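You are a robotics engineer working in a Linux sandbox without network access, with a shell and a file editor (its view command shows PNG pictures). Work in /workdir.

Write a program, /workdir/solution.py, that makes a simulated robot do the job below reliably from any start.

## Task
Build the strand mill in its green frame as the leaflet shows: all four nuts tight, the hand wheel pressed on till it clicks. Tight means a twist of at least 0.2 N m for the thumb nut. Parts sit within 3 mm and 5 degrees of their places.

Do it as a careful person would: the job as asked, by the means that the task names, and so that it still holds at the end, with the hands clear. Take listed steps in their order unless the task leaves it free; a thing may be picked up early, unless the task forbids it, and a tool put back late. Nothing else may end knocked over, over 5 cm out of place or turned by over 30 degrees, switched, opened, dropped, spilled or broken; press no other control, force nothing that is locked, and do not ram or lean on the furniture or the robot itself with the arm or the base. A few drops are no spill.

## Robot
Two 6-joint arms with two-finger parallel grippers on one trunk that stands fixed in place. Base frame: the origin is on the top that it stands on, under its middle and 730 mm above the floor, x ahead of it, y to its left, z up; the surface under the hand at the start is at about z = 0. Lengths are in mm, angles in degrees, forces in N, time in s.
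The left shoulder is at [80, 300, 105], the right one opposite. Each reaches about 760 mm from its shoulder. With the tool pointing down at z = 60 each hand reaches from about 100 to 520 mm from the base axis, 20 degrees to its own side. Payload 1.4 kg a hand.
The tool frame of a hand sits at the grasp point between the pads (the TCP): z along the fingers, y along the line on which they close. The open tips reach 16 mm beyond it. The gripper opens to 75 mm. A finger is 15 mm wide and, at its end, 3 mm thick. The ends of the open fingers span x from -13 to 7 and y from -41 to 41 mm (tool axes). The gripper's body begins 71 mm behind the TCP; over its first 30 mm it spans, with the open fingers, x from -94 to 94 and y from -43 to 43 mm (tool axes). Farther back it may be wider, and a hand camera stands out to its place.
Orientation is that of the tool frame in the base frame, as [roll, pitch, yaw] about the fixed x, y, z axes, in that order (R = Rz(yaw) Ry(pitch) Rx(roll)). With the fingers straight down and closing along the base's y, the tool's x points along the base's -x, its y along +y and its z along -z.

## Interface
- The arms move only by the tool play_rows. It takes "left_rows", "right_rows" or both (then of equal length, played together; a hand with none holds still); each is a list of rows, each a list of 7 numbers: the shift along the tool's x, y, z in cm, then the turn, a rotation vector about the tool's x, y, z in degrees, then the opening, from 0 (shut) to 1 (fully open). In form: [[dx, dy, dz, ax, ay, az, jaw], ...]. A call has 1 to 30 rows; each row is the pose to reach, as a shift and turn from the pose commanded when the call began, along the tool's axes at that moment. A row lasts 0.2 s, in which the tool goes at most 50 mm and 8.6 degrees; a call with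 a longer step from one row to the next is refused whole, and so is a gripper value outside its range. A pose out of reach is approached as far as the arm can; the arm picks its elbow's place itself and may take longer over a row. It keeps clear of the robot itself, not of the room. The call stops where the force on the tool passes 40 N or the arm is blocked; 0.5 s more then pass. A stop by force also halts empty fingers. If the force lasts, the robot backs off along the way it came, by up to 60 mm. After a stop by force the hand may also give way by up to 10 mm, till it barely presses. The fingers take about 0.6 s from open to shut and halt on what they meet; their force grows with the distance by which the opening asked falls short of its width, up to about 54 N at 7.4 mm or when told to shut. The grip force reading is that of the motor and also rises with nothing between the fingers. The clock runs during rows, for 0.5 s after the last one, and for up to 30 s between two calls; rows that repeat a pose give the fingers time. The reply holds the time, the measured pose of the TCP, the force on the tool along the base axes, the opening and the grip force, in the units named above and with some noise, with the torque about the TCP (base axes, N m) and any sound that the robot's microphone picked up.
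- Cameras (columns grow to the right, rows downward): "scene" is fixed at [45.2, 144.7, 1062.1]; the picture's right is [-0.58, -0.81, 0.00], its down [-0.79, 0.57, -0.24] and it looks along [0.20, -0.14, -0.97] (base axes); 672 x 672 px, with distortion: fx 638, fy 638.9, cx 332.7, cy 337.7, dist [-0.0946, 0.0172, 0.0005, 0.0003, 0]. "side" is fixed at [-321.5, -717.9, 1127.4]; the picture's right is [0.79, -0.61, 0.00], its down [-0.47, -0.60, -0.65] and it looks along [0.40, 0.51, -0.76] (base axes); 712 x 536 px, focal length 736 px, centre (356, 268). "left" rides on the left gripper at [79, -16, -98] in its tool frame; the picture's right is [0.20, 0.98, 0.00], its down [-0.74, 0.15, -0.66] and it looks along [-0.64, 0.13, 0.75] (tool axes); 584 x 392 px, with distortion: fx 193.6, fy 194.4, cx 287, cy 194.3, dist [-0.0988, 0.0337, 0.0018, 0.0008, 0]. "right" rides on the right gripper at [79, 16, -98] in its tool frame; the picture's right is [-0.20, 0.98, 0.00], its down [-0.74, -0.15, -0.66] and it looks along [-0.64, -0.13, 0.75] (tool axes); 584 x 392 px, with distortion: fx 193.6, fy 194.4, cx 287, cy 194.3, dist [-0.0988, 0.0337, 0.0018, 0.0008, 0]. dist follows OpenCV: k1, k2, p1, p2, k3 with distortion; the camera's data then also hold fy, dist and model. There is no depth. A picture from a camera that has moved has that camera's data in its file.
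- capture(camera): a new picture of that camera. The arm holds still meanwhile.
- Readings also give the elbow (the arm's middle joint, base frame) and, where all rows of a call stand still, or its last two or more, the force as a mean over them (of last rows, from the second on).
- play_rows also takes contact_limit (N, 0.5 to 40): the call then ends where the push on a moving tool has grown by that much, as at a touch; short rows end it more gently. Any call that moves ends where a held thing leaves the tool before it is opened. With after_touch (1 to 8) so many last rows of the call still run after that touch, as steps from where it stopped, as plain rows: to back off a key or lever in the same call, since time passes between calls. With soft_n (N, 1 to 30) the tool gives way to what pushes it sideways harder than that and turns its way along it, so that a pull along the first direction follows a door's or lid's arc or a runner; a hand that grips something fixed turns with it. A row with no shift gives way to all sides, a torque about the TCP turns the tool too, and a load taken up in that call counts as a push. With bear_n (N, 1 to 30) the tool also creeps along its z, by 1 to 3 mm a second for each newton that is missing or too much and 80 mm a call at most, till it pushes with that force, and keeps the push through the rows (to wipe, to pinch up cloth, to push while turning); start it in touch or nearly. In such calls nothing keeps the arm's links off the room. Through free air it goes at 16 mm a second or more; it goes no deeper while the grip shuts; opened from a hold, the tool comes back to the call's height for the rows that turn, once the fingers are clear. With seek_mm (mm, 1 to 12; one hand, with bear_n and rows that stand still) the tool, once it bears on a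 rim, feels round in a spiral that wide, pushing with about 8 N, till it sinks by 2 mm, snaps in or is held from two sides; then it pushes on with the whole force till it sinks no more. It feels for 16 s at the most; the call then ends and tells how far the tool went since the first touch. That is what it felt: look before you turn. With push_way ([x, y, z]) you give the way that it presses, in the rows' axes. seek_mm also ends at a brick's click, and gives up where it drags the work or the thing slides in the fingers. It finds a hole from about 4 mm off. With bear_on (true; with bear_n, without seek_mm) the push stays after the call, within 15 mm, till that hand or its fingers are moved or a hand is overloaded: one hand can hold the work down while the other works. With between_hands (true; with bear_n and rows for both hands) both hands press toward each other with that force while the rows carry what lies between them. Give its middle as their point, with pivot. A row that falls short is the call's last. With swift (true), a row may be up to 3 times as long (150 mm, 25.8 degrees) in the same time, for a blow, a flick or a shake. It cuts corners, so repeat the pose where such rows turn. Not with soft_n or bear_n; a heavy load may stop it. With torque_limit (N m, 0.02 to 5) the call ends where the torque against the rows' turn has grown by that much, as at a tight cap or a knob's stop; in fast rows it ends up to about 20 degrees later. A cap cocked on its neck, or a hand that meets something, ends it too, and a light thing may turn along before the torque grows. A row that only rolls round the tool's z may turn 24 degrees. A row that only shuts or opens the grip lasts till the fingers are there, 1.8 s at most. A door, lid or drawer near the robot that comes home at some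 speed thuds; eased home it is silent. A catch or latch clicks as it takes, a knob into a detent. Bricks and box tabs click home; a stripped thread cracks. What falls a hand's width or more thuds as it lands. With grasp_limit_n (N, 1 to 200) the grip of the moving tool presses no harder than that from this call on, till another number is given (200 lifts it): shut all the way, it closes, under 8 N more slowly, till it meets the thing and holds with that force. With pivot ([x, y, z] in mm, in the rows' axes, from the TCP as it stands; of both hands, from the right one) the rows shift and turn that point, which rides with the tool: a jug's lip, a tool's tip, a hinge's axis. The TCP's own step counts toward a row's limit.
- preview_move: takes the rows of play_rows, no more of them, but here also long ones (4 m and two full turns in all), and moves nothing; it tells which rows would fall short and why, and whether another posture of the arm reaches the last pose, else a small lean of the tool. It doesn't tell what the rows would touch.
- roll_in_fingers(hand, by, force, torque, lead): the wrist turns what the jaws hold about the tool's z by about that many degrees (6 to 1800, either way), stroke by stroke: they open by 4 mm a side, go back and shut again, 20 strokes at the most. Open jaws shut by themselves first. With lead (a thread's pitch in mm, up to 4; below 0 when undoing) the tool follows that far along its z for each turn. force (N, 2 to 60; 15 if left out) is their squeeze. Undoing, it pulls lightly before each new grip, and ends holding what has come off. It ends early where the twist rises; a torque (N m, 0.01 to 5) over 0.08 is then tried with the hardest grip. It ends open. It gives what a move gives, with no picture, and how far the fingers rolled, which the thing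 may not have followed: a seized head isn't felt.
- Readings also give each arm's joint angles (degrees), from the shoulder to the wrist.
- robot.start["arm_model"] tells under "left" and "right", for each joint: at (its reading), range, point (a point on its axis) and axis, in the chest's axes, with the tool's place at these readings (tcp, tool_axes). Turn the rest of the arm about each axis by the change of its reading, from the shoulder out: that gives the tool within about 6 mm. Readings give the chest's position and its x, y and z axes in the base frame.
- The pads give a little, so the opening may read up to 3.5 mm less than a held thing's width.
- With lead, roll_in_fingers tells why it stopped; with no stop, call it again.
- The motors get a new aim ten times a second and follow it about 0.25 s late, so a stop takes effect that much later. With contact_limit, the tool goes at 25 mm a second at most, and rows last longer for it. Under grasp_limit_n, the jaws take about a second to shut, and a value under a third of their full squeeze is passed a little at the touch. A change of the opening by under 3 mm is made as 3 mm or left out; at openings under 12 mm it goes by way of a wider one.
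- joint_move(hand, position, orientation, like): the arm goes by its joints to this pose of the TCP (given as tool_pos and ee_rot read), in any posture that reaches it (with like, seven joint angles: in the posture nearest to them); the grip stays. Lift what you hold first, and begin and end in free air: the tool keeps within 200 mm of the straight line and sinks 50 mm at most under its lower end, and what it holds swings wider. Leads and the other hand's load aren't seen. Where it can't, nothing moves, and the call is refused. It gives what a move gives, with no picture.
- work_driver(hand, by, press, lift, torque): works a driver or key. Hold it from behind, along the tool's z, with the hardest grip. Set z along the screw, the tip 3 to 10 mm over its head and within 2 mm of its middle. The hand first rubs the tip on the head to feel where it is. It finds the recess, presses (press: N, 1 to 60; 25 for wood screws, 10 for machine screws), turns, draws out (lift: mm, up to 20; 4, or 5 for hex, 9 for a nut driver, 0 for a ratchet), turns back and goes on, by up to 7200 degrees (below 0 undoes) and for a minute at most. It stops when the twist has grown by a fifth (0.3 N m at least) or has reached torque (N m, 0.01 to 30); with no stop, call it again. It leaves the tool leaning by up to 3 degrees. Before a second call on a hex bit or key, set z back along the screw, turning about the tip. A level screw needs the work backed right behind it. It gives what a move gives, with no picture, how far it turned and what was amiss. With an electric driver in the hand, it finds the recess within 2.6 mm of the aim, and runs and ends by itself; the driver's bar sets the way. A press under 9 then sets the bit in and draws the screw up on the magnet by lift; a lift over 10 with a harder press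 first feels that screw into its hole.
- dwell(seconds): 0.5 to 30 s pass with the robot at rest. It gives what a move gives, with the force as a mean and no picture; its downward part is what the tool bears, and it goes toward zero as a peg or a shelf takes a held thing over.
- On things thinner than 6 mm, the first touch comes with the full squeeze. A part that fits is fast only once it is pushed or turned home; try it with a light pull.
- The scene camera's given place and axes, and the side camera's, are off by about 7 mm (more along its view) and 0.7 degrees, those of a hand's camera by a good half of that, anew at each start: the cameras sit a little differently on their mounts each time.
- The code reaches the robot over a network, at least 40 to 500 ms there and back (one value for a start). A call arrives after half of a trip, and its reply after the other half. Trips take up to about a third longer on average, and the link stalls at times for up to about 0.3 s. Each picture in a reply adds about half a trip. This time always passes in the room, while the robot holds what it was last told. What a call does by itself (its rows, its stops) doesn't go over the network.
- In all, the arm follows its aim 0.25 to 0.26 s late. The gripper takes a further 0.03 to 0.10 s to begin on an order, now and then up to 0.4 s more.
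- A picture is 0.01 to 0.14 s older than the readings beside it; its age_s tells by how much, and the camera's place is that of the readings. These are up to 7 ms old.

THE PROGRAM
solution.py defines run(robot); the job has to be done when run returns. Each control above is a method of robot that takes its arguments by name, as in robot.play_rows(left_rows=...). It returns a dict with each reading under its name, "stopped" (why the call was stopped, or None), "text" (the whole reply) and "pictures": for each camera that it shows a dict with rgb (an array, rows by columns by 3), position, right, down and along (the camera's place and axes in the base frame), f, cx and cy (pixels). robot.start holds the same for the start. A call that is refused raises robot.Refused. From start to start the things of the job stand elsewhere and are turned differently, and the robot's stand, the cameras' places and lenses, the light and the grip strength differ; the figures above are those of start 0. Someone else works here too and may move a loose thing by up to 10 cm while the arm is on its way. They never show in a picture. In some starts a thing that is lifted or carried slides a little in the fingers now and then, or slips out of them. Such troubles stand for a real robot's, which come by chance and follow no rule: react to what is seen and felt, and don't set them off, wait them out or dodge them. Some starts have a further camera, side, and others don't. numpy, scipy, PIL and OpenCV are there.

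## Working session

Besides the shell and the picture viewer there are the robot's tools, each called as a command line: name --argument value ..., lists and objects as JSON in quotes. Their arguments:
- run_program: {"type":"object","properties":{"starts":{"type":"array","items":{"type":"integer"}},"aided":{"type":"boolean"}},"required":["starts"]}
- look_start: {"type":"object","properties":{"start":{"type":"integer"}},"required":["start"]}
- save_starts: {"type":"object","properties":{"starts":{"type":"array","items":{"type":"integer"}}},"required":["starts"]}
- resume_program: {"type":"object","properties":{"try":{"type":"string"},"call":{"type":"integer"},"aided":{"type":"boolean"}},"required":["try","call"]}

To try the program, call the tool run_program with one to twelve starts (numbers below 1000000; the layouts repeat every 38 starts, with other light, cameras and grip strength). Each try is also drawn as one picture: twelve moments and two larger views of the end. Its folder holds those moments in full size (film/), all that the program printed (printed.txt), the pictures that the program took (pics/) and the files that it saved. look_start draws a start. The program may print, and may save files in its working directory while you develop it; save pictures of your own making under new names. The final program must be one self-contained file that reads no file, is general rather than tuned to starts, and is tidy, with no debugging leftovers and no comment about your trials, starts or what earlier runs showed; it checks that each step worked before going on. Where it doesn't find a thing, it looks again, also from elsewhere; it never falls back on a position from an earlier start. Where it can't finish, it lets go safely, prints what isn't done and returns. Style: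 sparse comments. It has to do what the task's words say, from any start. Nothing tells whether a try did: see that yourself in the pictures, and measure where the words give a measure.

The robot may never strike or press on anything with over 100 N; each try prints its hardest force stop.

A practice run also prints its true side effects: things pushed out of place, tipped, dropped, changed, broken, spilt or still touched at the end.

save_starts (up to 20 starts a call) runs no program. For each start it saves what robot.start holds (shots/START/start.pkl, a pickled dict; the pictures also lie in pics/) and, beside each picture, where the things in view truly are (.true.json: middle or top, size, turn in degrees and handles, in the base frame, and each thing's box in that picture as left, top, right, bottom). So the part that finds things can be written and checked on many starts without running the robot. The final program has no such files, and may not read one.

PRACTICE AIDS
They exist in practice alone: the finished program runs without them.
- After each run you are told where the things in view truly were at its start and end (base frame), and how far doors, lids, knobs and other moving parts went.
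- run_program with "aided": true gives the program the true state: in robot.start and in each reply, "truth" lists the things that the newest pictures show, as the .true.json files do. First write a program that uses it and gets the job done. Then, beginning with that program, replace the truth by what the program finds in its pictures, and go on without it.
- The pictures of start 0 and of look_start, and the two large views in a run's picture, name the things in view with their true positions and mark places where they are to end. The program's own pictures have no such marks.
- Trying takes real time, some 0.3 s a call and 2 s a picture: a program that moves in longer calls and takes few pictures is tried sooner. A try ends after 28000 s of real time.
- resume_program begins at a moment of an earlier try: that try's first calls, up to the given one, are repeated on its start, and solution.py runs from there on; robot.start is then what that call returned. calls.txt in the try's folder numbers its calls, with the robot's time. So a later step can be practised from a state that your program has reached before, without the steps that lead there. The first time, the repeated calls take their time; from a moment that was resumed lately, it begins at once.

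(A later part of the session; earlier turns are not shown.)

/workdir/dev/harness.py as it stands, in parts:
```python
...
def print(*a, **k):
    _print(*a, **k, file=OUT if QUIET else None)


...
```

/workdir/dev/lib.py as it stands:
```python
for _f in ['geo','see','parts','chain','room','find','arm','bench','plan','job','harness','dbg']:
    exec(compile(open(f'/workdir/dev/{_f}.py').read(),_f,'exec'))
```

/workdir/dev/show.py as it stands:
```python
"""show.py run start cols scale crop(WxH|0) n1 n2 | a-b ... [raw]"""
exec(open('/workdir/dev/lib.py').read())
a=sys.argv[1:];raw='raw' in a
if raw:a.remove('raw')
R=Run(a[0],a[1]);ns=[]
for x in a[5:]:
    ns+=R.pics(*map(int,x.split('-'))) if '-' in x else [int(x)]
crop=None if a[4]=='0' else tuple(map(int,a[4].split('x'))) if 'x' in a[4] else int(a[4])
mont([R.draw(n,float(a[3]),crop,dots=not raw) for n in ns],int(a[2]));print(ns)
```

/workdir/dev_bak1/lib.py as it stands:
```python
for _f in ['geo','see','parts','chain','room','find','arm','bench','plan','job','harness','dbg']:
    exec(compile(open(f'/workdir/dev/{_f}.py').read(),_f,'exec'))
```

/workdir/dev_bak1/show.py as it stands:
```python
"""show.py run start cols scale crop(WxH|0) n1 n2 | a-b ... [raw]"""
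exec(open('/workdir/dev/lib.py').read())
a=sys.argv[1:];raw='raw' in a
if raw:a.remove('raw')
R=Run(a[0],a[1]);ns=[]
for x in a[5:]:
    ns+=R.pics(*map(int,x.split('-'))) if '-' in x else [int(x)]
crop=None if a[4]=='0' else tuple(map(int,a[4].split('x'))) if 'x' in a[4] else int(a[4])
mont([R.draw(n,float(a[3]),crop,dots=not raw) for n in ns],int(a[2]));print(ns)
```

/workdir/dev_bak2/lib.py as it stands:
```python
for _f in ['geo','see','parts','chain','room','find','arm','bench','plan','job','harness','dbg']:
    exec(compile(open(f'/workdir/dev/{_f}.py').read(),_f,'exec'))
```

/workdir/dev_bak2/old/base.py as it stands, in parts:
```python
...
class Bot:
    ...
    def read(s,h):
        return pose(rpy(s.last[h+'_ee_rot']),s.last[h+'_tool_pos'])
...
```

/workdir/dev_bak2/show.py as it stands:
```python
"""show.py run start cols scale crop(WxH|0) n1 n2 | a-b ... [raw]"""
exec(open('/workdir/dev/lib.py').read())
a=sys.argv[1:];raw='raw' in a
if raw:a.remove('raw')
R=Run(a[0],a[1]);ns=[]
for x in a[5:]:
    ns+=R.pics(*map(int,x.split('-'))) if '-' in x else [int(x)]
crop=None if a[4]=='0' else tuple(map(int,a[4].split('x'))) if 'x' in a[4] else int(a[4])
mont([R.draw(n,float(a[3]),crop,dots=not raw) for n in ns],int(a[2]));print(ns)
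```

run_program --starts '[1,2,3,4,5,6,7,8]' --aided true

```text
start 1: the program ran to its end; ended at 2428 s after 1253 calls; force stops 0; side effects: none; picture: runs/025_start1/film.png
truly, at the start (base frame, mm): brass bearing block middle [171.0, 30.0, 13.0], turned -66.0 degrees; black spacer block middle [427.0, 75.0, 16.0], turned 49.0 degrees; brass bearing block middle [341.0, 169.0, 13.0], turned -119.0 degrees; brass bearing block middle [225.0, 134.0, 13.0], turned 13.0 degrees; black spacer block middle [96.0, 22.0, 16.0], turned -149.0 degrees; brass bearing block middle [425.0, 214.0, 13.0], turned -82.0 degrees; steel roller middle [253.0, 334.0, 25.0], turned 0.0 degrees; red rubber roller middle [317.0, 345.0, 25.0], turned 0.0 degrees; clamp bar middle [365.0, -146.0, 18.0], turned -90.0 degrees; clamp bar middle [365.0, -204.0, 18.0], turned -90.0 degrees; blue strand guide middle [335.0, -310.0, 46.0], turned -90.0 degrees; thumb nut middle [189.0, -294.0, 8.0], turned -147.0 degrees; thumb nut middle [423.0, -9.0, 8.0], turned 77.0 degrees; thumb nut middle [244.0, -107.0, 8.0], turned 5.0 degrees; thumb nut middle [278.0, -304.0, 8.0], turned 15.0 degrees; wooden hand wheel middle [102.0, -119.0, 16.0], turned -178.0 degrees
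truly, at the end (base frame, mm): brass bearing block middle [335.0, -35.0, 58.0], turned -90.0 degrees; black spacer block middle [335.0, -35.0, 87.0], turned -90.0 degrees; brass bearing block middle [335.0, 55.0, 115.0], turned -90.0 degrees; brass bearing block middle [335.0, 55.0, 58.0], turned 90.0 degrees; black spacer block middle [335.0, 55.0, 87.0], turned -90.0 degrees; brass bearing block middle [335.0, -35.0, 115.0], turned -89.0 degrees; steel roller middle [335.0, 1.0, 71.0], turned 180.0 degrees; red rubber roller middle [335.0, 11.0, 102.0], turned 180.0 degrees; clamp bar middle [336.0, 55.0, 132.0], turned -90.0 degrees; clamp bar middle [335.0, -36.0, 132.0], turned -90.0 degrees; blue strand guide middle [277.0, 10.0, 57.0], turned 90.0 degrees; thumb nut middle [361.0, -35.0, 144.0], turned -179.0 degrees; thumb nut middle [309.0, 55.0, 144.0], turned 125.0 degrees; thumb nut middle [361.0, 55.0, 144.0], turned 65.0 degrees; thumb nut middle [309.0, -35.0, 144.0], turned -28.0 degrees; wooden hand wheel middle [335.0, -69.0, 71.0], turned 0.0 degrees
set down brass block [-170.8  -46.3] -5 142
TROUBLE 240 the left spacer block jams on its way in
set down spacer block [-194.7    53.97] -5 251
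set down spacer block [-195.52  -21.03] -5 309
peck front left thumb nut [-0.08  0.79  0.  ] 0.2 774
peck front left thumb nut [0.53 0.02 0.  ] -0.5 778
peck front left thumb nut [-1.93 -0.74  0.  ] -0.0 783
peck front left thumb nut [-0.74 -0.83  0.  ] -0.2 788
peck front left thumb nut [ 0.34 -1.55  0.  ] -0.1 791
peck front left thumb nut [-3.14  2.31  0.  ] 0.1 796
peck front left thumb nut [2.44 1.29 0.  ] -0.2 801
TROUBLE 902 the thumb nut is not where it was
forget thumb nut [-146.34 -303.64    8.  ] 913
part thumb nut [ -98.11 -241.59    8.  ] 17 1.0 0.91 0.57 913
TROUBLE 1175 no hand wheel is to be seen
part hand wheel [-232.82 -128.94   24.5 ] -2 1.0 0.86 0.80 1177
!sound 1216 snap
done 16 of 16
calls 1253 cpu 74

start 2: the program ran to its end; ended at 2824 s after 2401 calls; force stops 0; side effects: none; picture: runs/025_start2/film.png
truly, at the start (base frame, mm): brass bearing block middle [434.0, 122.0, 13.0], turned -44.0 degrees; black spacer block middle [218.0, 12.0, 16.0], turned 135.0 degrees; brass bearing block middle [395.0, 69.0, 13.0], turned -75.0 degrees; brass bearing block middle [126.0, 199.0, 13.0], turned 156.0 degrees; black spacer block middle [197.0, 216.0, 16.0], turned 43.0 degrees; brass bearing block middle [266.0, 72.0, 13.0], turned -121.0 degrees; steel roller middle [253.0, 234.0, 25.0], turned 0.0 degrees; red rubber roller middle [317.0, 245.0, 25.0], turned 0.0 degrees; clamp bar middle [365.0, -246.0, 18.0], turned -90.0 degrees; clamp bar middle [365.0, -304.0, 18.0], turned -90.0 degrees; blue strand guide middle [335.0, -410.0, 46.0], turned -90.0 degrees; thumb nut middle [143.0, -104.0, 8.0], turned 18.0 degrees; thumb nut middle [348.0, 77.0, 8.0], turned -86.0 degrees; thumb nut middle [281.0, -356.0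, 8.0], turned -56.0 degrees; thumb nut middle [218.0, -92.0, 8.0], turned 145.0 degrees; wooden hand wheel middle [417.0, -420.0, 16.0], turned 51.0 degrees
truly, at the end (base frame, mm): brass bearing block middle [335.0, -135.0, 58.0], turned -90.0 degrees; black spacer block middle [335.0, -135.0, 87.0], turned 90.0 degrees; brass bearing block middle [335.0, -135.0, 115.0], turned 90.0 degrees; brass bearing block middle [252.0, 85.0, 9.0], turned -60.0 degrees; black spacer block middle [335.0, -45.0, 87.0], turned -90.0 degrees; brass bearing block middle [335.0, -45.0, 58.0], turned 90.0 degrees; steel roller middle [335.0, -101.0, 71.0], turned 180.0 degrees; red rubber roller middle [335.0, -89.0, 102.0], turned 0.0 degrees; clamp bar middle [365.0, -246.0, 18.0], turned -90.0 degrees; clamp bar middle [365.0, -304.0, 18.0], turned -90.0 degrees; blue strand guide middle [335.0, -410.0, 46.0], turned -90.0 degrees; thumb nut middle [143.0, -104.0, 8.0], turned 18.0 degrees; thumb nut middle [384.0, 37.0, 8.0], turned -86.0 degrees; thumb nut middle [281.0, -356.0, 8.0], turned -56.0 degrees; thumb nut middle [218.0, -92.0, 8.0], turned 145.0 degrees; wooden hand wheel middle [417.0, -420.0, 16.0], turned 51.0 degrees
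s block [1.82 1.02 0.  ] -2.5 545
peck lower left brass block [-1.55  0.05  0.  ] -2.2 550
TROUBLE 553 the lower left brass block does not go in
set down brass block [-59.92 174.81] 3 560
peck lower left brass block [0.94 0.1  0.  ] -2.7 613
peck lower left brass block [-0.09  1.26  0.  ] -1.2 618
peck lower left brass block [-0.06  0.04  0.  ] -0.4 623
peck lower left brass block [-0.28 -0.04  0.  ] -0.9 628
peck lower left brass block [-0.74 -1.64  0.  ] -0.4 633
peck lower left brass block [-1.03  1.3   0.  ] -0.1 638
peck lower left brass block [ 1.4  -0.68  0.  ] -3.6 644
peck lower left brass block [-1.01  0.21  0.  ] -0.1 649
!stopped 682 stopped in row 7 (left hand): the held thing left the tool; the commanded pose is now the measured o
TROUBLE 682 the left arm stopped in row 7 (left hand): the held thing left the tool; the commanded pos
forget steel roller [ 10.49 194.61 152.62] 682
part steel roller [ 80.69 204.25  23.74] -32 1.0 0.39 0.49 684
set down brass block [-186.06  101.75] -5 882
set down brass block [-84.91 175.19] -3 977
set down brass block [-84.91 175.19] -5 1025
set down brass block [-84.91 175.19] -5 1081
set down brass block [-84.91 175.19] -5 1143
set down brass block [-84.91 175.19] -5 1196
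set down brass block [-84.91 175.19] -5 1260
set down brass block [-84.91 175.19] -5 1316
set down brass block [-84.91 175.19] -5 1381
set down brass block [-84.91 175.19] -3 1443
set down brass block [-84.91 175.19] -5 1497
set down brass block [-84.91 175.19] -5 1589
set down brass block [-84.91 175.19] -5 1652
set down brass block [-84.91 175.19] -5 1712
set down brass block [-84.91 175.19] -3 1772
set down brass block [-84.91 175.19] -5 1826
set down brass block [-84.91 175.19] -5 1880
set down brass block [-84.91 175.19] -5 1968
set down brass block [-84.91 175.19] -5 2027
set down brass block [-84.91 175.19] -5 2106
set down brass block [-84.91 175.19] -5 2157
!stopped 2202 stopped in row 5 (left hand): the held thing left the tool; the commanded pose is now the measured o
TROUBLE 2202 the left arm stopped in row 5 (left hand): the held thing left the tool; the commanded pos
forget brass block [-82.77 172.61  40.  ] 2202
part brass block [-80.32 173.35   9.35] -151 0.0 0.62 0.63 2204
set down brass block [-84.91 175.19] -5 2241
set down brass block [-84.91 175.19] -5 2293
set down brass block [-84.91 175.19] -5 2348
set down brass block [-84.91 175.19] -5 2396
GAVE UP the brass block takes too many tries
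done 7 of 16
calls 2401 cpu 713

start 3: the program ran to its end; ended at 1507 s after 708 calls; force stops 11, the hardest at 40 N; side effects: none; picture: runs/025_start3/film.png
truly, at the start (base frame, mm): brass bearing block middle [383.0, 419.0, 13.0], turned -139.0 degrees; black spacer block middle [166.0, 208.0, 16.0], turned -63.0 degrees; brass bearing block middle [457.0, 274.0, 13.0], turned -147.0 degrees; brass bearing block middle [462.0, 202.0, 13.0], turned 20.0 degrees; black spacer block middle [501.0, 235.0, 16.0], turned 53.0 degrees; brass bearing block middle [571.0, 242.0, 13.0], turned -102.0 degrees; steel roller middle [557.0, 411.0, 25.0], turned -45.0 degrees; red rubber roller middle [610.0, 373.0, 25.0], turned -45.0 degrees; clamp bar middle [296.0, -8.0, 18.0], turned -135.0 degrees; clamp bar middle [255.0, -49.0, 18.0], turned -135.0 degrees; blue strand guide middle [159.0, -103.0, 46.0], turned -135.0 degrees; thumb nut middle [190.0, 360.0, 8.0], turned 107.0 degrees; thumb nut middle [303.0, 338.0, 8.0], turned 9.0 degrees; thumb nut middle [205.0, -216.0, 8.0], turned -92.0 degrees; thumb nut middle [254.0, 172.0, 8.0], turned 159.0 degrees; wooden hand wheel middle [87.0, 121.0, 16.0], turned -98.0 degrees
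truly, at the end (base frame, mm): brass bearing block middle [354.0, 92.0, 58.0], turned -135.0 degrees; black spacer block middle [418.0, 156.0, 87.0], turned -135.0 degrees; brass bearing block middle [457.0, 274.0, 13.0], turned -147.0 degrees; brass bearing block middle [417.0, 155.0, 58.0], turned 45.0 degrees; black spacer block middle [354.0, 92.0, 87.0], turned 45.0 degrees; brass bearing block middle [571.0, 242.0, 13.0], turned -102.0 degrees; steel roller middle [378.0, 116.0, 71.0], turned 135.0 degrees; red rubber roller middle [385.0, 123.0, 102.0], turned 135.0 degrees; clamp bar middle [296.0, -8.0, 18.0], turned -135.0 degrees; clamp bar middle [253.0, -46.0, 18.0], turned -136.0 degrees; blue strand guide middle [159.0, -103.0, 46.0], turned -135.0 degrees; thumb nut middle [190.0, 360.0, 8.0], turned 107.0 degrees; thumb nut middle [303.0, 338.0, 8.0], turned 9.0 degrees; thumb nut middle [205.0, -216.0, 8.0], turned -92.0 degrees; thumb nut middle [254.0, 172.0, 8.0], turned 159.0 degrees; wooden hand wheel middle [87.0, 121.0, 16.0], turned -98.0 degrees
ngs are from
TROUBLE 276 the right arm stopped in row 9 (right hand): the force on the tool passed its limit at 40 
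!stopped 319 stopped in row 10 (right hand): the force on the tool passed its limit at 40 N (the readings are fro
TROUBLE 319 the right arm stopped in row 10 (right hand): the force on the tool passed its limit at 40
!stopped 362 stopped in row 9 (right hand): the force on the tool passed its limit at 40 N (the readings are from
TROUBLE 362 the right arm stopped in row 9 (right hand): the force on the tool passed its limit at 40 
!stopped 405 stopped in row 10 (right hand): the force on the tool passed its limit at 40 N (the readings are fro
TROUBLE 405 the right arm stopped in row 10 (right hand): the force on the tool passed its limit at 40
!stopped 448 stopped in row 9 (right hand): the force on the tool passed its limit at 40 N (the readings are from
TROUBLE 448 the right arm stopped in row 9 (right hand): the force on the tool passed its limit at 40 
!stopped 491 stopped in row 9 (right hand): the force on the tool passed its limit at 40 N (the readings are from
TROUBLE 491 the right arm stopped in row 9 (right hand): the force on the tool passed its limit at 40 
!stopped 534 stopped in row 9 (right hand): the force on the tool passed its limit at 40 N (the readings are from
TROUBLE 534 the right arm stopped in row 9 (right hand): the force on the tool passed its limit at 40 
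!stopped 577 stopped in row 9 (right hand): the force on the tool passed its limit at 40 N (the readings are from
TROUBLE 577 the right arm stopped in row 9 (right hand): the force on the tool passed its limit at 40 
!stopped 621 stopped in row 10 (right hand): the force on the tool passed its limit at 40 N (the readings are fro
TROUBLE 621 the right arm stopped in row 10 (right hand): the force on the tool passed its limit at 40
!stopped 664 stopped in row 9 (right hand): the force on the tool passed its limit at 40 N (the readings are from
TROUBLE 664 the right arm stopped in row 9 (right hand): the force on the tool passed its limit at 40 
!stopped 707 stopped in row 10 (right hand): the force on the tool passed its limit at 40 N (the readings are fro
TROUBLE 707 the right arm stopped in row 10 (right hand): the force on the tool passed its limit at 40
GAVE UP the right arm stopped in row 10 (right hand): the force on the tool passed its limit at 40 N (the readings are from after the stop); the commanded pose is now the measured one
done 6 of 16
calls 708 cpu 55

start 4: the program ran to its end; ended at 617 s after 365 calls; force stops 0; side effects: none; picture: runs/025_start4/film.png
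truly, at the start (base frame, mm): brass bearing block middle [283.0, -14.0, 13.0], turned 134.0 degrees; black spacer block middle [443.0, 13.0, 16.0], turned -7.0 degrees; brass bearing block middle [341.0, 252.0, 13.0], turned -84.0 degrees; brass bearing block middle [433.0, 88.0, 13.0], turned -9.0 degrees; black spacer block middle [502.0, 403.0, 16.0], turned -126.0 degrees; brass bearing block middle [432.0, 296.0, 13.0], turned -72.0 degrees; steel roller middle [253.0, 434.0, 25.0], turned 0.0 degrees; red rubber roller middle [317.0, 445.0, 25.0], turned 0.0 degrees; clamp bar middle [365.0, -46.0, 18.0], turned -90.0 degrees; clamp bar middle [365.0, -104.0, 18.0], turned -90.0 degrees; blue strand guide middle [335.0, -210.0, 46.0], turned -90.0 degrees; thumb nut middle [224.0, 245.0, 8.0], turned -168.0 degrees; thumb nut middle [207.0, -237.0, 8.0], turned 31.0 degrees; thumb nut middle [47.0, -150.0, 8.0], turned 86.0 degrees; thumb nut middle [462.0, -172.0, 8.0], turned -126.0 degrees; wooden hand wheel middle [477.0, -243.0, 16.0], turned 168.0 degrees
truly, at the end (base frame, mm): brass bearing block middle [335.0, 65.0, 58.0], turned 90.0 degrees; black spacer block middle [335.0, 65.0, 87.0], turned 90.0 degrees; brass bearing block middle [335.0, 155.0, 115.0], turned -90.0 degrees; brass bearing block middle [335.0, 155.0, 58.0], turned 90.0 degrees; black spacer block middle [335.0, 155.0, 87.0], turned -90.0 degrees; brass bearing block middle [335.0, 65.0, 115.0], turned -90.0 degrees; steel roller middle [335.0, 99.0, 71.0], turned 0.0 degrees; red rubber roller middle [335.0, 110.0, 102.0], turned 180.0 degrees; clamp bar middle [429.0, 143.0, 4.0], turned 27.0 degrees; clamp bar middle [365.0, -104.0, 18.0], turned -90.0 degrees; blue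 strand guide middle [335.0, -210.0, 46.0], turned -90.0 degrees; thumb nut middle [224.0, 245.0, 8.0], turned -168.0 degrees; thumb nut middle [207.0, -237.0, 8.0], turned 31.0 degrees; thumb nut middle [47.0, -150.0, 8.0], turned 86.0 degrees; thumb nut middle [462.0, -172.0, 8.0], turned -126.0 degrees; wooden hand wheel middle [477.0, -243.0, 16.0], turned 168.0 degrees
doubt lower left brass block 0.21 n12 [-0.05  0.28 -0.89] 60
set down steel roller [-178.25  -63.21] -3 118
!stopped 322 stopped in row 13 (left hand): the held thing left the tool; the commanded pose is now the measured 
TROUBLE 322 the left arm stopped in row 13 (left hand): the held thing left the tool; the commanded po
forget clamp bar [  1.56  44.36 164.02] 322
part clamp bar [-197.95 -495.08    4.  ] 105 1.0 0.33 0.42 324
TROUBLE 328 the right arm fell short
TROUBLE 332 the right arm fell short
TROUBLE 336 the right arm fell short
TROUBLE 340 the right arm fell short
TROUBLE 344 the right arm fell short
TROUBLE 348 the right arm fell short
TROUBLE 352 the right arm fell short
TROUBLE 356 the right arm fell short
TROUBLE 360 the right arm fell short
TROUBLE 364 the right arm fell short
GAVE UP the right arm fell short
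done 8 of 16
calls 365 cpu 40

start 5: the program ran to its end; ended at 838 s after 329 calls; force stops 0; side effects: none; picture: runs/025_start5/film.png
truly, at the start (base frame, mm): brass bearing block middle [162.0, 188.0, 13.0], turned -76.0 degrees; black spacer block middle [429.0, -55.0, 16.0], turned 8.0 degrees; brass bearing block middle [410.0, 230.0, 13.0], turned -71.0 degrees; brass bearing block middle [393.0, 320.0, 13.0], turned 120.0 degrees; black spacer block middle [214.0, 34.0, 16.0], turned -168.0 degrees; brass bearing block middle [263.0, 269.0, 13.0], turned -128.0 degrees; steel roller middle [253.0, 384.0, 25.0], turned 0.0 degrees; red rubber roller middle [317.0, 395.0, 25.0], turned 0.0 degrees; clamp bar middle [365.0, -96.0, 18.0], turned -90.0 degrees; clamp bar middle [365.0, -154.0, 18.0], turned -90.0 degrees; blue strand guide middle [335.0, -260.0, 46.0], turned -90.0 degrees; thumb nut middle [451.0, -208.0, 8.0], turned -44.0 degrees; thumb nut middle [298.0, -348.0, 8.0], turned 6.0 degrees; thumb nut middle [259.0, -227.0, 8.0], turned 45.0 degrees; thumb nut middle [185.0, 92.0, 8.0], turned -119.0 degrees; wooden hand wheel middle [248.0, -71.0, 16.0], turned 91.0 degrees
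truly, at the end (base frame, mm): brass bearing block middle [335.0, 15.0, 58.0], turned -90.0 degrees; black spacer block middle [335.0, 15.0, 87.0], turned 90.0 degrees; brass bearing block middle [477.0, 270.0, 13.0], turned -18.0 degrees; brass bearing block middle [335.0, 105.0, 58.0], turned 90.0 degrees; black spacer block middle [335.0, 105.0, 87.0], turned -90.0 degrees; brass bearing block middle [335.0, 105.0, 115.0], turned -90.0 degrees; steel roller middle [335.0, 50.0, 71.0], turned -180.0 degrees; red rubber roller middle [335.0, 61.0, 102.0], turned 180.0 degrees; clamp bar middle [365.0, -96.0, 18.0], turned -90.0 degrees; clamp bar middle [365.0, -154.0, 18.0], turned -90.0 degrees; blue strand guide middle [335.0, -260.0, 46.0], turned -90.0 degrees; thumb nut middle [451.0, -208.0, 8.0], turned -44.0 degrees; thumb nut middle [298.0, -348.0, 8.0], turned 6.0 degrees; thumb nut middle [259.0, -227.0, 8.0], turned 45.0 degrees; thumb nut middle [185.0, 92.0, 8.0], turned -119.0 degrees; wooden hand wheel middle [248.0, -71.0, 16.0], turned 91.0 degrees
doubt lower left brass block 0.14 n8 [-0.05  0.33 -0.46] 64
slid steel roller 120 [ 0.24 -0.32 -1.41  0.22  5.62 -0.17]
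!stopped 256 stopped in row 13 (left hand): the held thing left the tool; the commanded pose is now the measured 
!sound 256 thud
TROUBLE 256 the left arm stopped in row 13 (left hand): the held thing left the tool; the commanded po
forget brass block [ 19.13  67.52 244.34] 256
part brass block [142.68 209.47  13.  ] -112 -1.0 0.58 0.40 258
TROUBLE 292 there is no way to take a brass block
TROUBLE 296 there is no way to take a brass block
TROUBLE 300 there is no way to take a brass block
TROUBLE 304 there is no way to take a brass block
TROUBLE 308 there is no way to take a brass block
TROUBLE 312 there is no way to take a brass block
TROUBLE 316 there is no way to take a brass block
TROUBLE 320 there is no way to take a brass block
TROUBLE 324 there is no way to take a brass block
TROUBLE 328 there is no way to take a brass block
GAVE UP there is no way to take a brass block
done 7 of 16
calls 329 cpu 289

start 6: the program ran to its end; ended at 1744 s after 1054 calls; force stops 0; side effects: none; picture: runs/025_start6/film.png
truly, at the start (base frame, mm): brass bearing block middle [463.0, 211.0, 13.0], turned -123.0 degrees; brass bearing block middle [283.0, 307.0, 13.0], turned -60.0 degrees; brass bearing block middle [192.0, 173.0, 13.0], turned 66.0 degrees; black spacer block middle [89.0, 42.0, 16.0], turned 113.0 degrees; brass bearing block middle [398.0, 242.0, 13.0], turned -61.0 degrees; steel roller middle [253.0, 434.0, 25.0], turned 0.0 degrees; red rubber roller middle [317.0, 445.0, 25.0], turned 0.0 degrees; clamp bar middle [365.0, -46.0, 18.0], turned -90.0 degrees; clamp bar middle [365.0, -104.0, 18.0], turned -90.0 degrees; blue strand guide middle [335.0, -210.0, 46.0], turned -90.0 degrees; thumb nut middle [199.0, 241.0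, 8.0], turned 136.0 degrees; thumb nut middle [461.0, 9.0, 8.0], turned -106.0 degrees; thumb nut middle [427.0, 138.0, 8.0], turned 138.0 degrees; thumb nut middle [215.0, 41.0, 8.0], turned 57.0 degrees; wooden hand wheel middle [105.0, -84.0, 16.0], turned 95.0 degrees; leaflet middle [602.0, 112.0, 133.0], turned -92.0 degrees
truly, at the end (base frame, mm): brass bearing block middle [335.0, 155.0, 58.0], turned -90.0 degrees; brass bearing block middle [335.0, 155.0, 115.0], turned -90.0 degrees; brass bearing block middle [335.0, 65.0, 58.0], turned 90.0 degrees; black spacer block middle [335.0, 65.0, 87.0], turned -90.0 degrees; brass bearing block middle [335.0, 65.0, 115.0], turned -90.0 degrees; steel roller middle [335.0, 101.0, 71.0], turned 0.0 degrees; red rubber roller middle [335.0, 111.0, 102.0], turned 180.0 degrees; clamp bar middle [335.0, 155.0, 132.0], turned -90.0 degrees; clamp bar middle [334.0, 65.0, 132.0], turned -90.0 degrees; blue strand guide middle [277.0, 110.0, 57.0], turned -89.0 degrees; thumb nut middle [361.0, 65.0, 144.0], turned 77.0 degrees; thumb nut middle [361.0, 155.0, 144.0], turned -64.0 degrees; thumb nut middle [309.0, 155.0, 144.0], turned 180.0 degrees; thumb nut middle [309.0, 65.0, 144.0], turned 2.0 degrees; wooden hand wheel middle [335.0, 31.0, 71.0], turned 0.0 degrees
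TROUBLE 28 the brass block is not where it was
forget brass block [-143.52   64.86   13.  ] 66
part brass block [-225.86   65.38   13.  ] 135 1.0 0.52 0.38 66
set down brass block [ 82.96 263.67] -3 94
!stopped 235 stopped in row 5 (left hand): the held thing left the tool; the commanded pose is now the measured o
TROUBLE 235 the left arm stopped in row 5 (left hand): the held thing left the tool; the commanded pos
forget red roller [-16.32 337.52  56.02] 235
part red roller [-17.4  333.53  25.94] 0 1.0 0.55 0.77 237
set down brass block [  7.46 189.17] -3 319
peck right clamp bar [-0.8   0.68  0.  ] -0.4 403
TROUBLE 524 the left arm fell short
TROUBLE 799 the thumb nut is not where it was
slid thumb nut 848 [-0.65 -0.29  0.08  0.29 -0.36 -0.02]
peck hand wheel [1.79 0.   1.79] -3.9 968
peck hand wheel [ 2.12  0.   -0.05] -4.8 975
peck hand wheel [ 2.57  0.   -0.57] -4.8 982
peck hand wheel [2.4  0.   0.38] -4.7 989
peck hand wheel [2.31 0.   1.1 ] -4.7 996
peck hand wheel [2.34 0.   0.29] -4.9 1003
!sound 1019 snap
done 16 of 16
calls 1054 cpu 60

start 7: the program ran to its end; ended at 2012 s after 1034 calls; force stops 0; side effects: none; picture: runs/025_start7/film.png
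truly, at the start (base frame, mm): brass bearing block middle [202.0, -88.0, 13.0], turned -110.0 degrees; black spacer block middle [428.0, 343.0, 16.0], turned -171.0 degrees; brass bearing block middle [429.0, 100.0, 13.0], turned -65.0 degrees; brass bearing block middle [303.0, 203.0, 13.0], turned -142.0 degrees; black spacer block middle [384.0, 188.0, 16.0], turned 155.0 degrees; brass bearing block middle [237.0, 184.0, 13.0], turned -127.0 degrees; steel roller middle [253.0, 384.0, 25.0], turned 0.0 degrees; red rubber roller middle [317.0, 395.0, 25.0], turned 0.0 degrees; clamp bar middle [365.0, -96.0, 18.0], turned -90.0 degrees; clamp bar middle [365.0, -154.0, 18.0], turned -90.0 degrees; blue strand guide middle [335.0, -260.0, 46.0], turned -90.0 degrees; thumb nut middle [121.0, -99.0, 8.0], turned 48.0 degrees; thumb nut middle [492.0, -231.0, 8.0], turned 48.0 degrees; thumb nut middle [317.0, -327.0, 8.0], turned -150.0 degrees; thumb nut middle [136.0, -49.0, 8.0], turned 18.0 degrees; wooden hand wheel middle [153.0, -171.0, 16.0], turned 68.0 degrees
truly, at the end (base frame, mm): brass bearing block middle [335.0, 105.0, 58.0], turned -90.0 degrees; black spacer block middle [335.0, 15.0, 87.0], turned 90.0 degrees; brass bearing block middle [335.0, 15.0, 115.0], turned 90.0 degrees; brass bearing block middle [335.0, 15.0, 58.0], turned -90.0 degrees; black spacer block middle [335.0, 105.0, 87.0], turned -90.0 degrees; brass bearing block middle [335.0, 105.0, 115.0], turned -90.0 degrees; steel roller middle [335.0, 51.0, 71.0], turned 180.0 degrees; red rubber roller middle [335.0, 59.0, 102.0], turned -180.0 degrees; clamp bar middle [335.0, 105.0, 132.0], turned -90.0 degrees; clamp bar middle [335.0, 14.0, 132.0], turned -90.0 degrees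; blue strand guide middle [276.0, 60.0, 57.0], turned -90.0 degrees; thumb nut middle [361.0, 105.0, 144.0], turned 119.0 degrees; thumb nut middle [309.0, 15.0, 144.0], turned -25.0 degrees; thumb nut middle [361.0, 15.0, 144.0], turned 155.0 degrees; thumb nut middle [309.0, 105.0, 144.0], turned 154.0 degrees; wooden hand wheel middle [335.0, -19.0, 71.0], turned 0.0 degrees
peck right spacer block [0.15 0.17 0.  ] -3.9 193
!stopped 219 stopped in row 5 (left hand): the held thing left the tool; the commanded pose is now the measured o
TROUBLE 219 the left arm stopped in row 5 (left hand): the held thing left the tool; the commanded pos
forget red roller [-15.86 337.06  55.91] 219
part red roller [-17.33 336.61  21.74] 0 1.0 0.51 0.71 221
set down brass block [  7.85 195.07] -5 308
TROUBLE 506 the left arm fell short
TROUBLE 522 the left arm fell short
TROUBLE 647 the left arm fell short
peck hand wheel [-0.36  0.   -0.93] -5.8 925
!sound 943 snap
peck strand guide [ 0.94 -2.54  0.  ] -2.1 976
peck strand guide [-2.41 -1.08  0.  ] -2.4 982
peck strand guide [-1.17 -2.69  0.  ] -2.2 988
peck strand guide [-1.93 -1.88  0.  ] -1.2 993
peck strand guide [-1.9  -1.64  0.  ] -2.4 999
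peck strand guide [-0.93 -1.28  0.  ] -2.1 1004
peck strand guide [-0.97 -0.86  0.  ] -2.1 1010
peck strand guide [-0.33 -1.63  0.  ] -2.3 1016
peck strand guide [-0.59 -1.75  0.  ] -2.5 1022
done 16 of 16
calls 1034 cpu 51

start 8: the program ran to its end; ended at 1836 s after 1050 calls; force stops 0; side effects: none; picture: runs/025_start8/film.png
truly, at the start (base frame, mm): brass bearing block middle [204.0, 147.0, 13.0], turned -18.0 degrees; black spacer block middle [80.0, 31.0, 16.0], turned 96.0 degrees; brass bearing block middle [427.0, 162.0, 13.0], turned -77.0 degrees; brass bearing block middle [243.0, 210.0, 13.0], turned -139.0 degrees; black spacer block middle [353.0, 135.0, 16.0], turned 112.0 degrees; brass bearing block middle [302.0, 142.0, 13.0], turned -105.0 degrees; steel roller middle [253.0, 334.0, 25.0], turned 0.0 degrees; red rubber roller middle [317.0, 345.0, 25.0], turned 0.0 degrees; clamp bar middle [365.0, -146.0, 18.0], turned -90.0 degrees; clamp bar middle [365.0, -204.0, 18.0], turned -90.0 degrees; blue strand guide middle [335.0, -310.0, 46.0], turned -90.0 degrees; thumb nut middle [212.0, -5.0, 8.0], turned -124.0 degrees; thumb nut middle [146.0, -157.0, 8.0], turned 114.0 degrees; thumb nut middle [272.0, -111.0, 8.0], turned 152.0 degrees; thumb nut middle [475.0, -214.0, 8.0], turned -71.0 degrees; wooden hand wheel middle [404.0, -81.0, 16.0], turned -131.0 degrees
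truly, at the end (base frame, mm): brass bearing block middle [335.0, -35.0, 58.0], turned -90.0 degrees; black spacer block middle [335.0, -35.0, 87.0], turned 90.0 degrees; brass bearing block middle [335.0, -35.0, 115.0], turned -90.0 degrees; brass bearing block middle [335.0, 55.0, 58.0], turned -90.0 degrees; black spacer block middle [335.0, 55.0, 87.0], turned 90.0 degrees; brass bearing block middle [335.0, 55.0, 115.0], turned -90.0 degrees; steel roller middle [335.0, 1.0, 71.0], turned -180.0 degrees; red rubber roller middle [335.0, 10.0, 102.0], turned 180.0 degrees; clamp bar middle [336.0, 55.0, 132.0], turned -89.0 degrees; clamp bar middle [335.0, -35.0, 132.0], turned -90.0 degrees; blue strand guide middle [276.0, 10.0, 57.0], turned 90.0 degrees; thumb nut middle [361.0, 55.0, 144.0], turned -106.0 degrees; thumb nut middle [361.0, -35.0, 144.0], turned -170.0 degrees; thumb nut middle [309.0, 55.0, 144.0], turned 180.0 degrees; thumb nut middle [309.0, -35.0, 144.0], turned -113.0 degrees; wooden hand wheel middle [335.0, -69.0, 71.0], turned 0.0 degrees
set down spacer block [-162.33   77.04] -3 178
!stopped 228 stopped in row 5 (left hand): the held thing left the tool; the commanded pose is now the measured o
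TROUBLE 228 the left arm stopped in row 5 (left hand): the held thing left the tool; the commanded pos
forget red roller [-16.09 338.88  56.19] 228
part red roller [-19.22 335.67  26.62] -2 1.0 0.53 0.72 230
TROUBLE 400 the thumb nut is not where it was
forget thumb nut [ -62.37 -119.94    8.  ] 408
part thumb nut [-117.17 -197.75    8.  ] 14 1.0 1.01 0.74 410
!sound 973 snap
peck strand guide [-1.84 -1.11  0.  ] -2.3 1001
peck strand guide [-0.92 -1.    0.  ] -2.3 1007
peck strand guide [-0.94 -0.89  0.  ] -2.5 1013
peck strand guide [ 0.04 -0.65  0.  ] -2.7 1019
peck strand guide [-0.19 -0.41  0.  ] -2.6 1025
peck strand guide [ 0.41 -0.56  0.  ] -2.7 1031
peck strand guide [-1.56  0.17  0.  ] -2.8 1037
done 16 of 16
calls 1050 cpu 58
```

```bash
cd /workdir/dev; for s in 6 7 8 1 5 4 3; do echo == $s; grep -A14 "^plan red" ../runs/025_start$s/out.txt | grep "locate red\|gap\|grip\|stopp\|^plan red" | cut -c1-150 | tail -9; done
```

```text
== 6
plan red roller [-17.   336.52  25.48] left red roller 1 0.0
  locate red roller 0.72 a0.86 n168 s0.6 True 243 [ 0.64 -0.75 -0.68] [-0.    0.   -0.   -0.   -0.01  0.  ]
  locate red roller 0.66 a0.85 n160 s0.6 True 246 [-0.39  1.18  0.22] [ 0.   -0.   -0.    0.01  0.   -0.  ]
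  locate red roller 0.55 a0.87 n132 s0.1 True 249 [ 0.6  -0.7  -0.26] [-0.  0.  0. -0.  0. -0.]
  gap 28.8 30 51.4
  grip 0.54 n120 s0.7 252 [-0.01 -0.12 -0.29  0.02  0.06 -0.01] free 0.54 n119 [ 0.01 -0.14 -0.31  0.08  0.14 -0.01]
  grip 0.82 n164 s0.8 257 [-0.22  0.1   0.29 -0.04 -0.05 -0.06] free 0.79 n169 [-0.25  0.12  0.35 -0.08 -0.08 -0.05]
  grip 0.78 n163 s0.4 259 [-0.16  0.05  0.21 -0.01 -0.04 -0.  ] free 0.78 n164 [-0.19  0.06  0.26 -0.03 -0.06  0.  ]
  grip 0.65 n109 s0.5 263 [-0.02 -0.06  0.1   0.04  0.02  0.07] free 0.66 n109 [-0.03 -0.08  0.09  0.1   0.    0.11]
== 7
plan red roller [-18.04 337.94  25.3 ] left red roller 1 0.0
  locate red roller 0.79 a0.88 n189 s0.1 True 227 [ 1.06 -1.17  0.12] [-0.  0.  0.  0. -0. -0.]
  locate red roller 0.78 a0.86 n192 s0.3 True 229 [0.03 0.46 0.11] [ 0.  0. -0.  0.  0. -0.]
  locate red roller 0.54 a0.85 n149 s0.1 True 232 [ 0.28 -0.37 -0.08] [-0.  0.  0.  0.  0. -0.]
  gap 28.9 30 55.6
  grip 0.54 n133 s0.7 235 [-0.08 -0.12 -0.06  0.01  0.1  -0.03] free 0.54 n134 [-0.03 -0.13 -0.14  0.06  0.2  -0.06]
  grip 0.79 n171 s0.8 239 [-0.15  0.1   0.2  -0.05 -0.07 -0.08] free 0.79 n171 [-0.18  0.11  0.25 -0.13 -0.09 -0.08]
  grip 0.79 n173 s0.4 243 [-0.04  0.04  0.1  -0.03  0.01 -0.06] free 0.79 n173 [-0.04  0.04  0.1  -0.07  0.04 -0.07]
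  grip 0.65 n125 s0.5 247 [ 0.01 -0.07 -0.04  0.03  0.03  0.05] free 0.66 n123 [ 0.04 -0.1  -0.09  0.11  0.05  0.07]
== 8
plan red roller [-19.08 339.81  25.97] left red roller 1 0.0
  locate red roller 0.66 a0.85 n174 s0.5 True 236 [ 0.77 -1.15 -0.96] [-0.01  0.   -0.   -0.   -0.01 -0.  ]
  locate red roller 0.64 a0.86 n178 s0.2 True 239 [-0.25  1.07  0.1 ] [ 0. -0. -0. -0.  0.  0.]
  locate red roller 0.47 a0.84 n137 s0.2 True 243 [ 0.52 -0.11 -0.09] [ 0.  0.  0. -0. -0.  0.]
  gap 28.9 30 50.6
  grip 0.53 n136 s0.6 246 [ 0.39 -0.05 -0.36  0.01 -0.03  0.  ] free 0.53 n135 [ 0.4  -0.06 -0.4   0.02 -0.03  0.  ]
  grip 0.69 n155 s4.6 249 [ 1.    0.05  2.08 -0.09 -1.17 -0.18] free 0.73 n164 [ 0.82  0.07  2.35 -0.17 -1.58 -0.08]
  grip 0.69 n151 s1.0 254 [-0.09  0.03  0.19 -0.02 -0.29  0.  ] free 0.70 n153 [-0.14  0.02  0.27 -0.07 -0.41  0.06]
  grip 0.58 n118 s0.6 256 [-0.11 -0.04  0.15  0.04 -0.04  0.09] free 0.58 n118 [-0.13 -0.07  0.17  0.06 -0.08  0.17]
== 1
  locate red roller 0.64 a0.83 n145 s1.4 True 350 [-0.32 -0.39  0.15] [-0.06  0.08  0.35  0.06  0.07 -0.  ]
plan red roller [-17.28 335.97  25.  ] left red roller 1 0.0
  locate red roller 0.77 a0.86 n189 s0.4 True 352 [ 0.08  0.39 -0.15] [ 0.09  0.04  0.   -0.01 -0.04  0.  ]
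  locate red roller 0.74 a0.86 n186 s0.9 True 354 [ 0.08 -0.09  0.03] [ 0.04  0.02  0.13 -0.03 -0.05  0.01]
  locate red roller 0.60 a0.84 n160 s0.9 True 357 [0.07 0.07 0.  ] [ 0.04  0.01  0.1  -0.02 -0.06  0.01]
  gap 28.7 30 52.0
  grip 0.57 n141 s0.4 360 [ 0.05 -0.03 -0.3   0.    0.07 -0.01] free 0.57 n141 [ 0.08 -0.04 -0.37  0.03  0.16 -0.03]
  grip 0.78 n168 s0.5 364 [-0.05  0.06  0.12 -0.03  0.07 -0.05] free 0.78 n170 [-0.03  0.06  0.1  -0.08  0.13 -0.07]
  grip 0.77 n168 s0.2 367 [-0.05  0.01  0.03 -0.02  0.01 -0.04] free 0.77 n168 [-0.04  0.02  0.03 -0.04  0.03 -0.05]
== 5
  locate red roller 0.47 a0.72 n103 s0.8 True 213 [-0.19 -0.17 -0.05] [-0.01  0.02  0.19 -0.03  0.02  0.  ]
plan red roller [-17.11 336.82  25.  ] left red roller 1 0.0
  locate red roller 0.47 a0.78 n107 s0.7 True 215 [0.04 0.01 0.11] [ 0.07 -0.03  0.16 -0.02  0.05  0.02]
  locate red roller 0.52 a0.86 n122 s0.3 True 217 [ 0.03  0.17 -0.11] [ 0.03  0.    0.05 -0.01  0.01  0.  ]
  locate red roller 0.42 a0.82 n109 s0.5 True 219 [ 0.1  -0.05 -0.07] [ 0.02  0.    0.08 -0.01  0.01  0.  ]
  gap 28.8 30 54.8
  grip 0.24 n57 s1.6 222 [ 0.3  -0.22  0.13 -0.04 -0.12 -0.19] free 0.24 n57 [ 0.32 -0.14 -0.19 -0.08 -0.44 -0.42]
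  grip 0.63 n128 s1.2 226 [ 0.3  -0.02 -0.7  -0.06  0.04 -0.16] free 0.64 n130 [ 0.38 -0.02 -0.82 -0.06  0.13 -0.26]
  grip 0.64 n128 s0.7 228 [ 0.05 -0.04 -0.09 -0.04  0.03 -0.12] free 0.64 n128 [ 0.1  -0.04 -0.17 -0.03  0.1  -0.2 ]
== 4
  locate red roller 0.50 a0.74 n91 s0.2 True 221 [-0.09 -0.05  0.02] [-0.01 -0.    0.04 -0.02 -0.    0.  ]
plan red roller [-19.65 334.92  25.  ] left red roller 1 0.0
  locate red roller 0.58 a0.82 n142 s0.5 True 223 [ 0.06 -0.12  0.02] [ 0.02  0.    0.1  -0.01  0.03  0.  ]
  locate red roller 0.55 a0.79 n139 s0.2 True 227 [ 0.04  0.07 -0.03] [ 0.01  0.    0.02 -0.    0.01  0.  ]
  locate red roller 0.51 a0.85 n133 s0.2 True 230 [0.   0.14 0.06] [ 0.01  0.   -0.   -0.   -0.02  0.  ]
  gap 28.9 30 55.2
  grip 0.49 n109 s0.8 233 [-0.01 -0.07 -0.56 -0.02  0.01 -0.08] free 0.49 n109 [ 0.04 -0.07 -0.68 -0.01  0.1  -0.13]
  grip 0.70 n138 s0.4 238 [-0.    0.03  0.   -0.02  0.11 -0.03] free 0.70 n138 [ 0.05  0.02 -0.07 -0.03  0.2  -0.07]
  grip 0.72 n144 s0.2 241 [-0.02 -0.01  0.02 -0.01  0.01 -0.04] free 0.72 n143 [-0.01 -0.01 -0.   -0.01  0.04 -0.05]
== 3
  locate red roller 0.67 a0.81 n133 s0.6 True 200 [-0.14 -0.02 -0.08] [ 0.01 -0.01  0.06 -0.04 -0.05  0.02]
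plan red roller [-19.7  336.01  25.  ] left red roller 2 0.0
  locate red roller 0.65 a0.83 n159 s0.6 True 202 [ 0.07  0.   -0.02] [ 0.03  0.03  0.07 -0.01 -0.05  0.02]
  locate red roller 0.61 a0.77 n113 s0.8 True 206 [ 0.07 -0.02  0.05] [ 0.05  0.03  0.14 -0.02 -0.01  0.01]
  locate red roller 0.48 a0.79 n127 s1.5 True 210 [ 0.17 -0.12 -0.14] [ 0.07  0.06  0.24 -0.03 -0.03  0.02]
  gap 29.0 30 54.9
  grip 0.36 n87 s0.8 213 [-0.26  0.01 -0.68  0.01  0.07  0.03] free 0.46 n82 [-0.24  0.03 -0.75 -0.02  0.07 -0.01]
  grip 0.50 n114 s0.8 217 [ 0.25 -0.12 -0.26  0.01  0.08  0.01] free 0.51 n115 [ 0.28 -0.14 -0.24  0.03  0.25  0.01]
  grip 0.52 n115 s0.3 219 [-0.07  0.02  0.15  0.01  0.01  0.05] free 0.52 n115 [-0.1   0.01  0.2  -0.01  0.02  0.08]
```

```bash
cd /workdir/dev; for s in 6 7 8; do echo == $s; grep -B7 "held thing left" ../runs/025_start$s/out.txt | cut -c1-150 | head -8; done; cat > q4.py <<'E'
exec(open('/workdir/dev/lib.py').read())
for st,n in ((6,235),(7,219),(8,228),(6,251),(1,359)):
    R=Run(25,st);print(st,n)
    for m in range(n-3,n+1):
        nm,k,x=R.log[m]
        if 'left_tool_pos' in x:print('    ',m,x['time_s'],x['left_tool_pos'],x['left_ee_rot'],x['left_finger_gap'],x['left_finger_force'],x['left_ft_force'],len(k.get('left_rows',[])))
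E
python3 q4.py; python3 show.py 25 6 2 1.3 0 233 249
```

```text
== 6
  holder 0.65 a0.76 n427 s0.5 True [ 0.78 -0.22  0.33]
  locate red roller 0.76 a0.87 n181 s0.6 True 227 [ 0.05  0.14 -0.08] [ 0.05  0.04  0.04 -0.01 -0.08  0.  ]
  holder 0.62 a0.73 n421 s1.3 True [-0.03  0.16  0.  ]
  locate red roller 0.65 a0.84 n154 s0.8 True 229 [ 0.12 -0.1   0.02] [ 0.04  0.01  0.13 -0.02 -0.02  0.01]
  holder 0.57 a0.71 n390 s0.9 True [-0.07  0.28  0.04]
  locate red roller 0.51 a0.86 n125 s0.8 True 233 [0.04 0.07 0.04] [ 0.05  0.01  0.13 -0.02 -0.    0.01]
  gap 28.8 30 50.6
>> !stopped 235 stopped in row 5 (left hand): the held thing left the tool; the commanded pose is now the measured o
== 7
  holder 0.65 a0.75 n430 s1.6 True [ 0.55 -0.36  0.14]
  locate red roller 0.81 a0.87 n201 s0.7 True 212 [ 0.06  0.14 -0.1 ] [ 0.08  0.02  0.14 -0.02 -0.02  0.01]
  holder 0.63 a0.74 n440 s1.1 True [ 0.09  0.01 -0.05]
  locate red roller 0.76 a0.86 n190 s1.0 True 215 [ 0.02 -0.12  0.14] [ 0.04  0.01  0.16 -0.02 -0.05  0.01]
  holder 0.59 a0.74 n407 s0.8 True [0.   0.31 0.04]
  locate red roller 0.60 a0.87 n157 s0.4 True 217 [ 0.1   0.15 -0.12] [ 0.02  0.01  0.04 -0.01 -0.03  0.  ]
  gap 28.9 30 55.5
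>> !stopped 219 stopped in row 5 (left hand): the held thing left the tool; the commanded pose is now the measured o
== 8
  holder 0.63 a0.78 n436 s1.6 True [ 0.2  -0.07  0.22]
  locate red roller 0.68 a0.85 n178 s0.4 True 219 [ 0.05  0.1  -0.11] [ 0.03  0.04  0.02 -0.   -0.06 -0.  ]
  holder 0.62 a0.78 n448 s1.3 True [-0.14  0.55  0.17]
  locate red roller 0.69 a0.87 n182 s0.6 True 222 [0.02 0.01 0.03] [ 0.03  0.01  0.07 -0.01 -0.04  0.01]
  holder 0.53 a0.71 n400 s0.9 True [0.01 0.14 0.03]
  locate red roller 0.51 a0.83 n142 s1.0 True 226 [ 0.06 -0.06  0.02] [ 0.04  0.01  0.13 -0.02 -0.05  0.01]
  gap 28.9 30 50.1
>> !stopped 228 stopped in row 5 (left hand): the held thing left the tool; the commanded pose is now the measured o
6 235
     232 330.7 [317.9, 443.2, 32.0] [177.7, 25.0, -88.6] 46.0 0.2 [-2.1, -0.8, -0.9] 2
     234 332.4 [317.8, 443.5, 32.2] [177.6, 25.0, -88.6] 28.8 50.6 [2.5, 0.4, -0.3] 3
     235 333.9 [318.8, 444.4, 63.5] [177.9, 25.2, -88.4] 0.0 40.1 [-1.7, 0.2, -0.8] 5
7 219
     216 352.2 [318.0, 394.8, 33.5] [-179.4, 23.9, -87.4] 46.0 0.1 [0.7, -0.2, 1.9] 4
     218 354.4 [318.8, 395.2, 33.0] [-179.2, 23.9, -87.2] 28.9 55.5 [-2.7, -0.5, -0.4] 3
     219 356.1 [319.7, 395.2, 64.2] [-179.2, 24.0, -87.3] 0.0 40.6 [-1.7, -0.1, -1.4] 5
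8 228
     225 345.3 [316.6, 341.5, 32.5] [-179.4, 20.4, -90.2] 46.0 0.0 [-1.0, -1.0, -1.0] 2
     227 347.2 [316.8, 342.9, 33.2] [-179.3, 20.4, -89.9] 28.9 50.1 [-0.4, 0.2, -0.2] 3
     228 348.7 [318.2, 343.7, 64.6] [-179.4, 20.4, -89.8] 0.0 38.7 [-0.5, -0.3, -1.7] 5
6 251
     248 354.6 [317.7, 443.0, 31.9] [179.3, 24.2, -87.7] 46.0 0.3 [-2.1, 0.3, -0.4] 2
     250 356.3 [318.2, 443.1, 32.0] [179.6, 24.3, -87.4] 28.8 51.4 [-0.3, -0.6, 0.9] 3
     251 357.9 [318.4, 443.3, 62.0] [179.4, 24.2, -87.5] 28.8 51.1 [0.6, -1.0, -3.2] 5
1 359
     356 623.3 [316.0, 341.9, 33.1] [180.0, 22.1, -91.4] 45.8 0.1 [-1.3, 1.0, 1.0] 2
     358 625.4 [316.3, 342.1, 33.0] [-179.8, 22.1, -91.3] 28.7 52.0 [0.6, -0.9, 0.7] 3
     359 627.1 [315.9, 342.3, 62.6] [179.9, 22.0, -91.4] 28.7 52.0 [0.1, 0.2, -3.0] 5
[233, 249]
```

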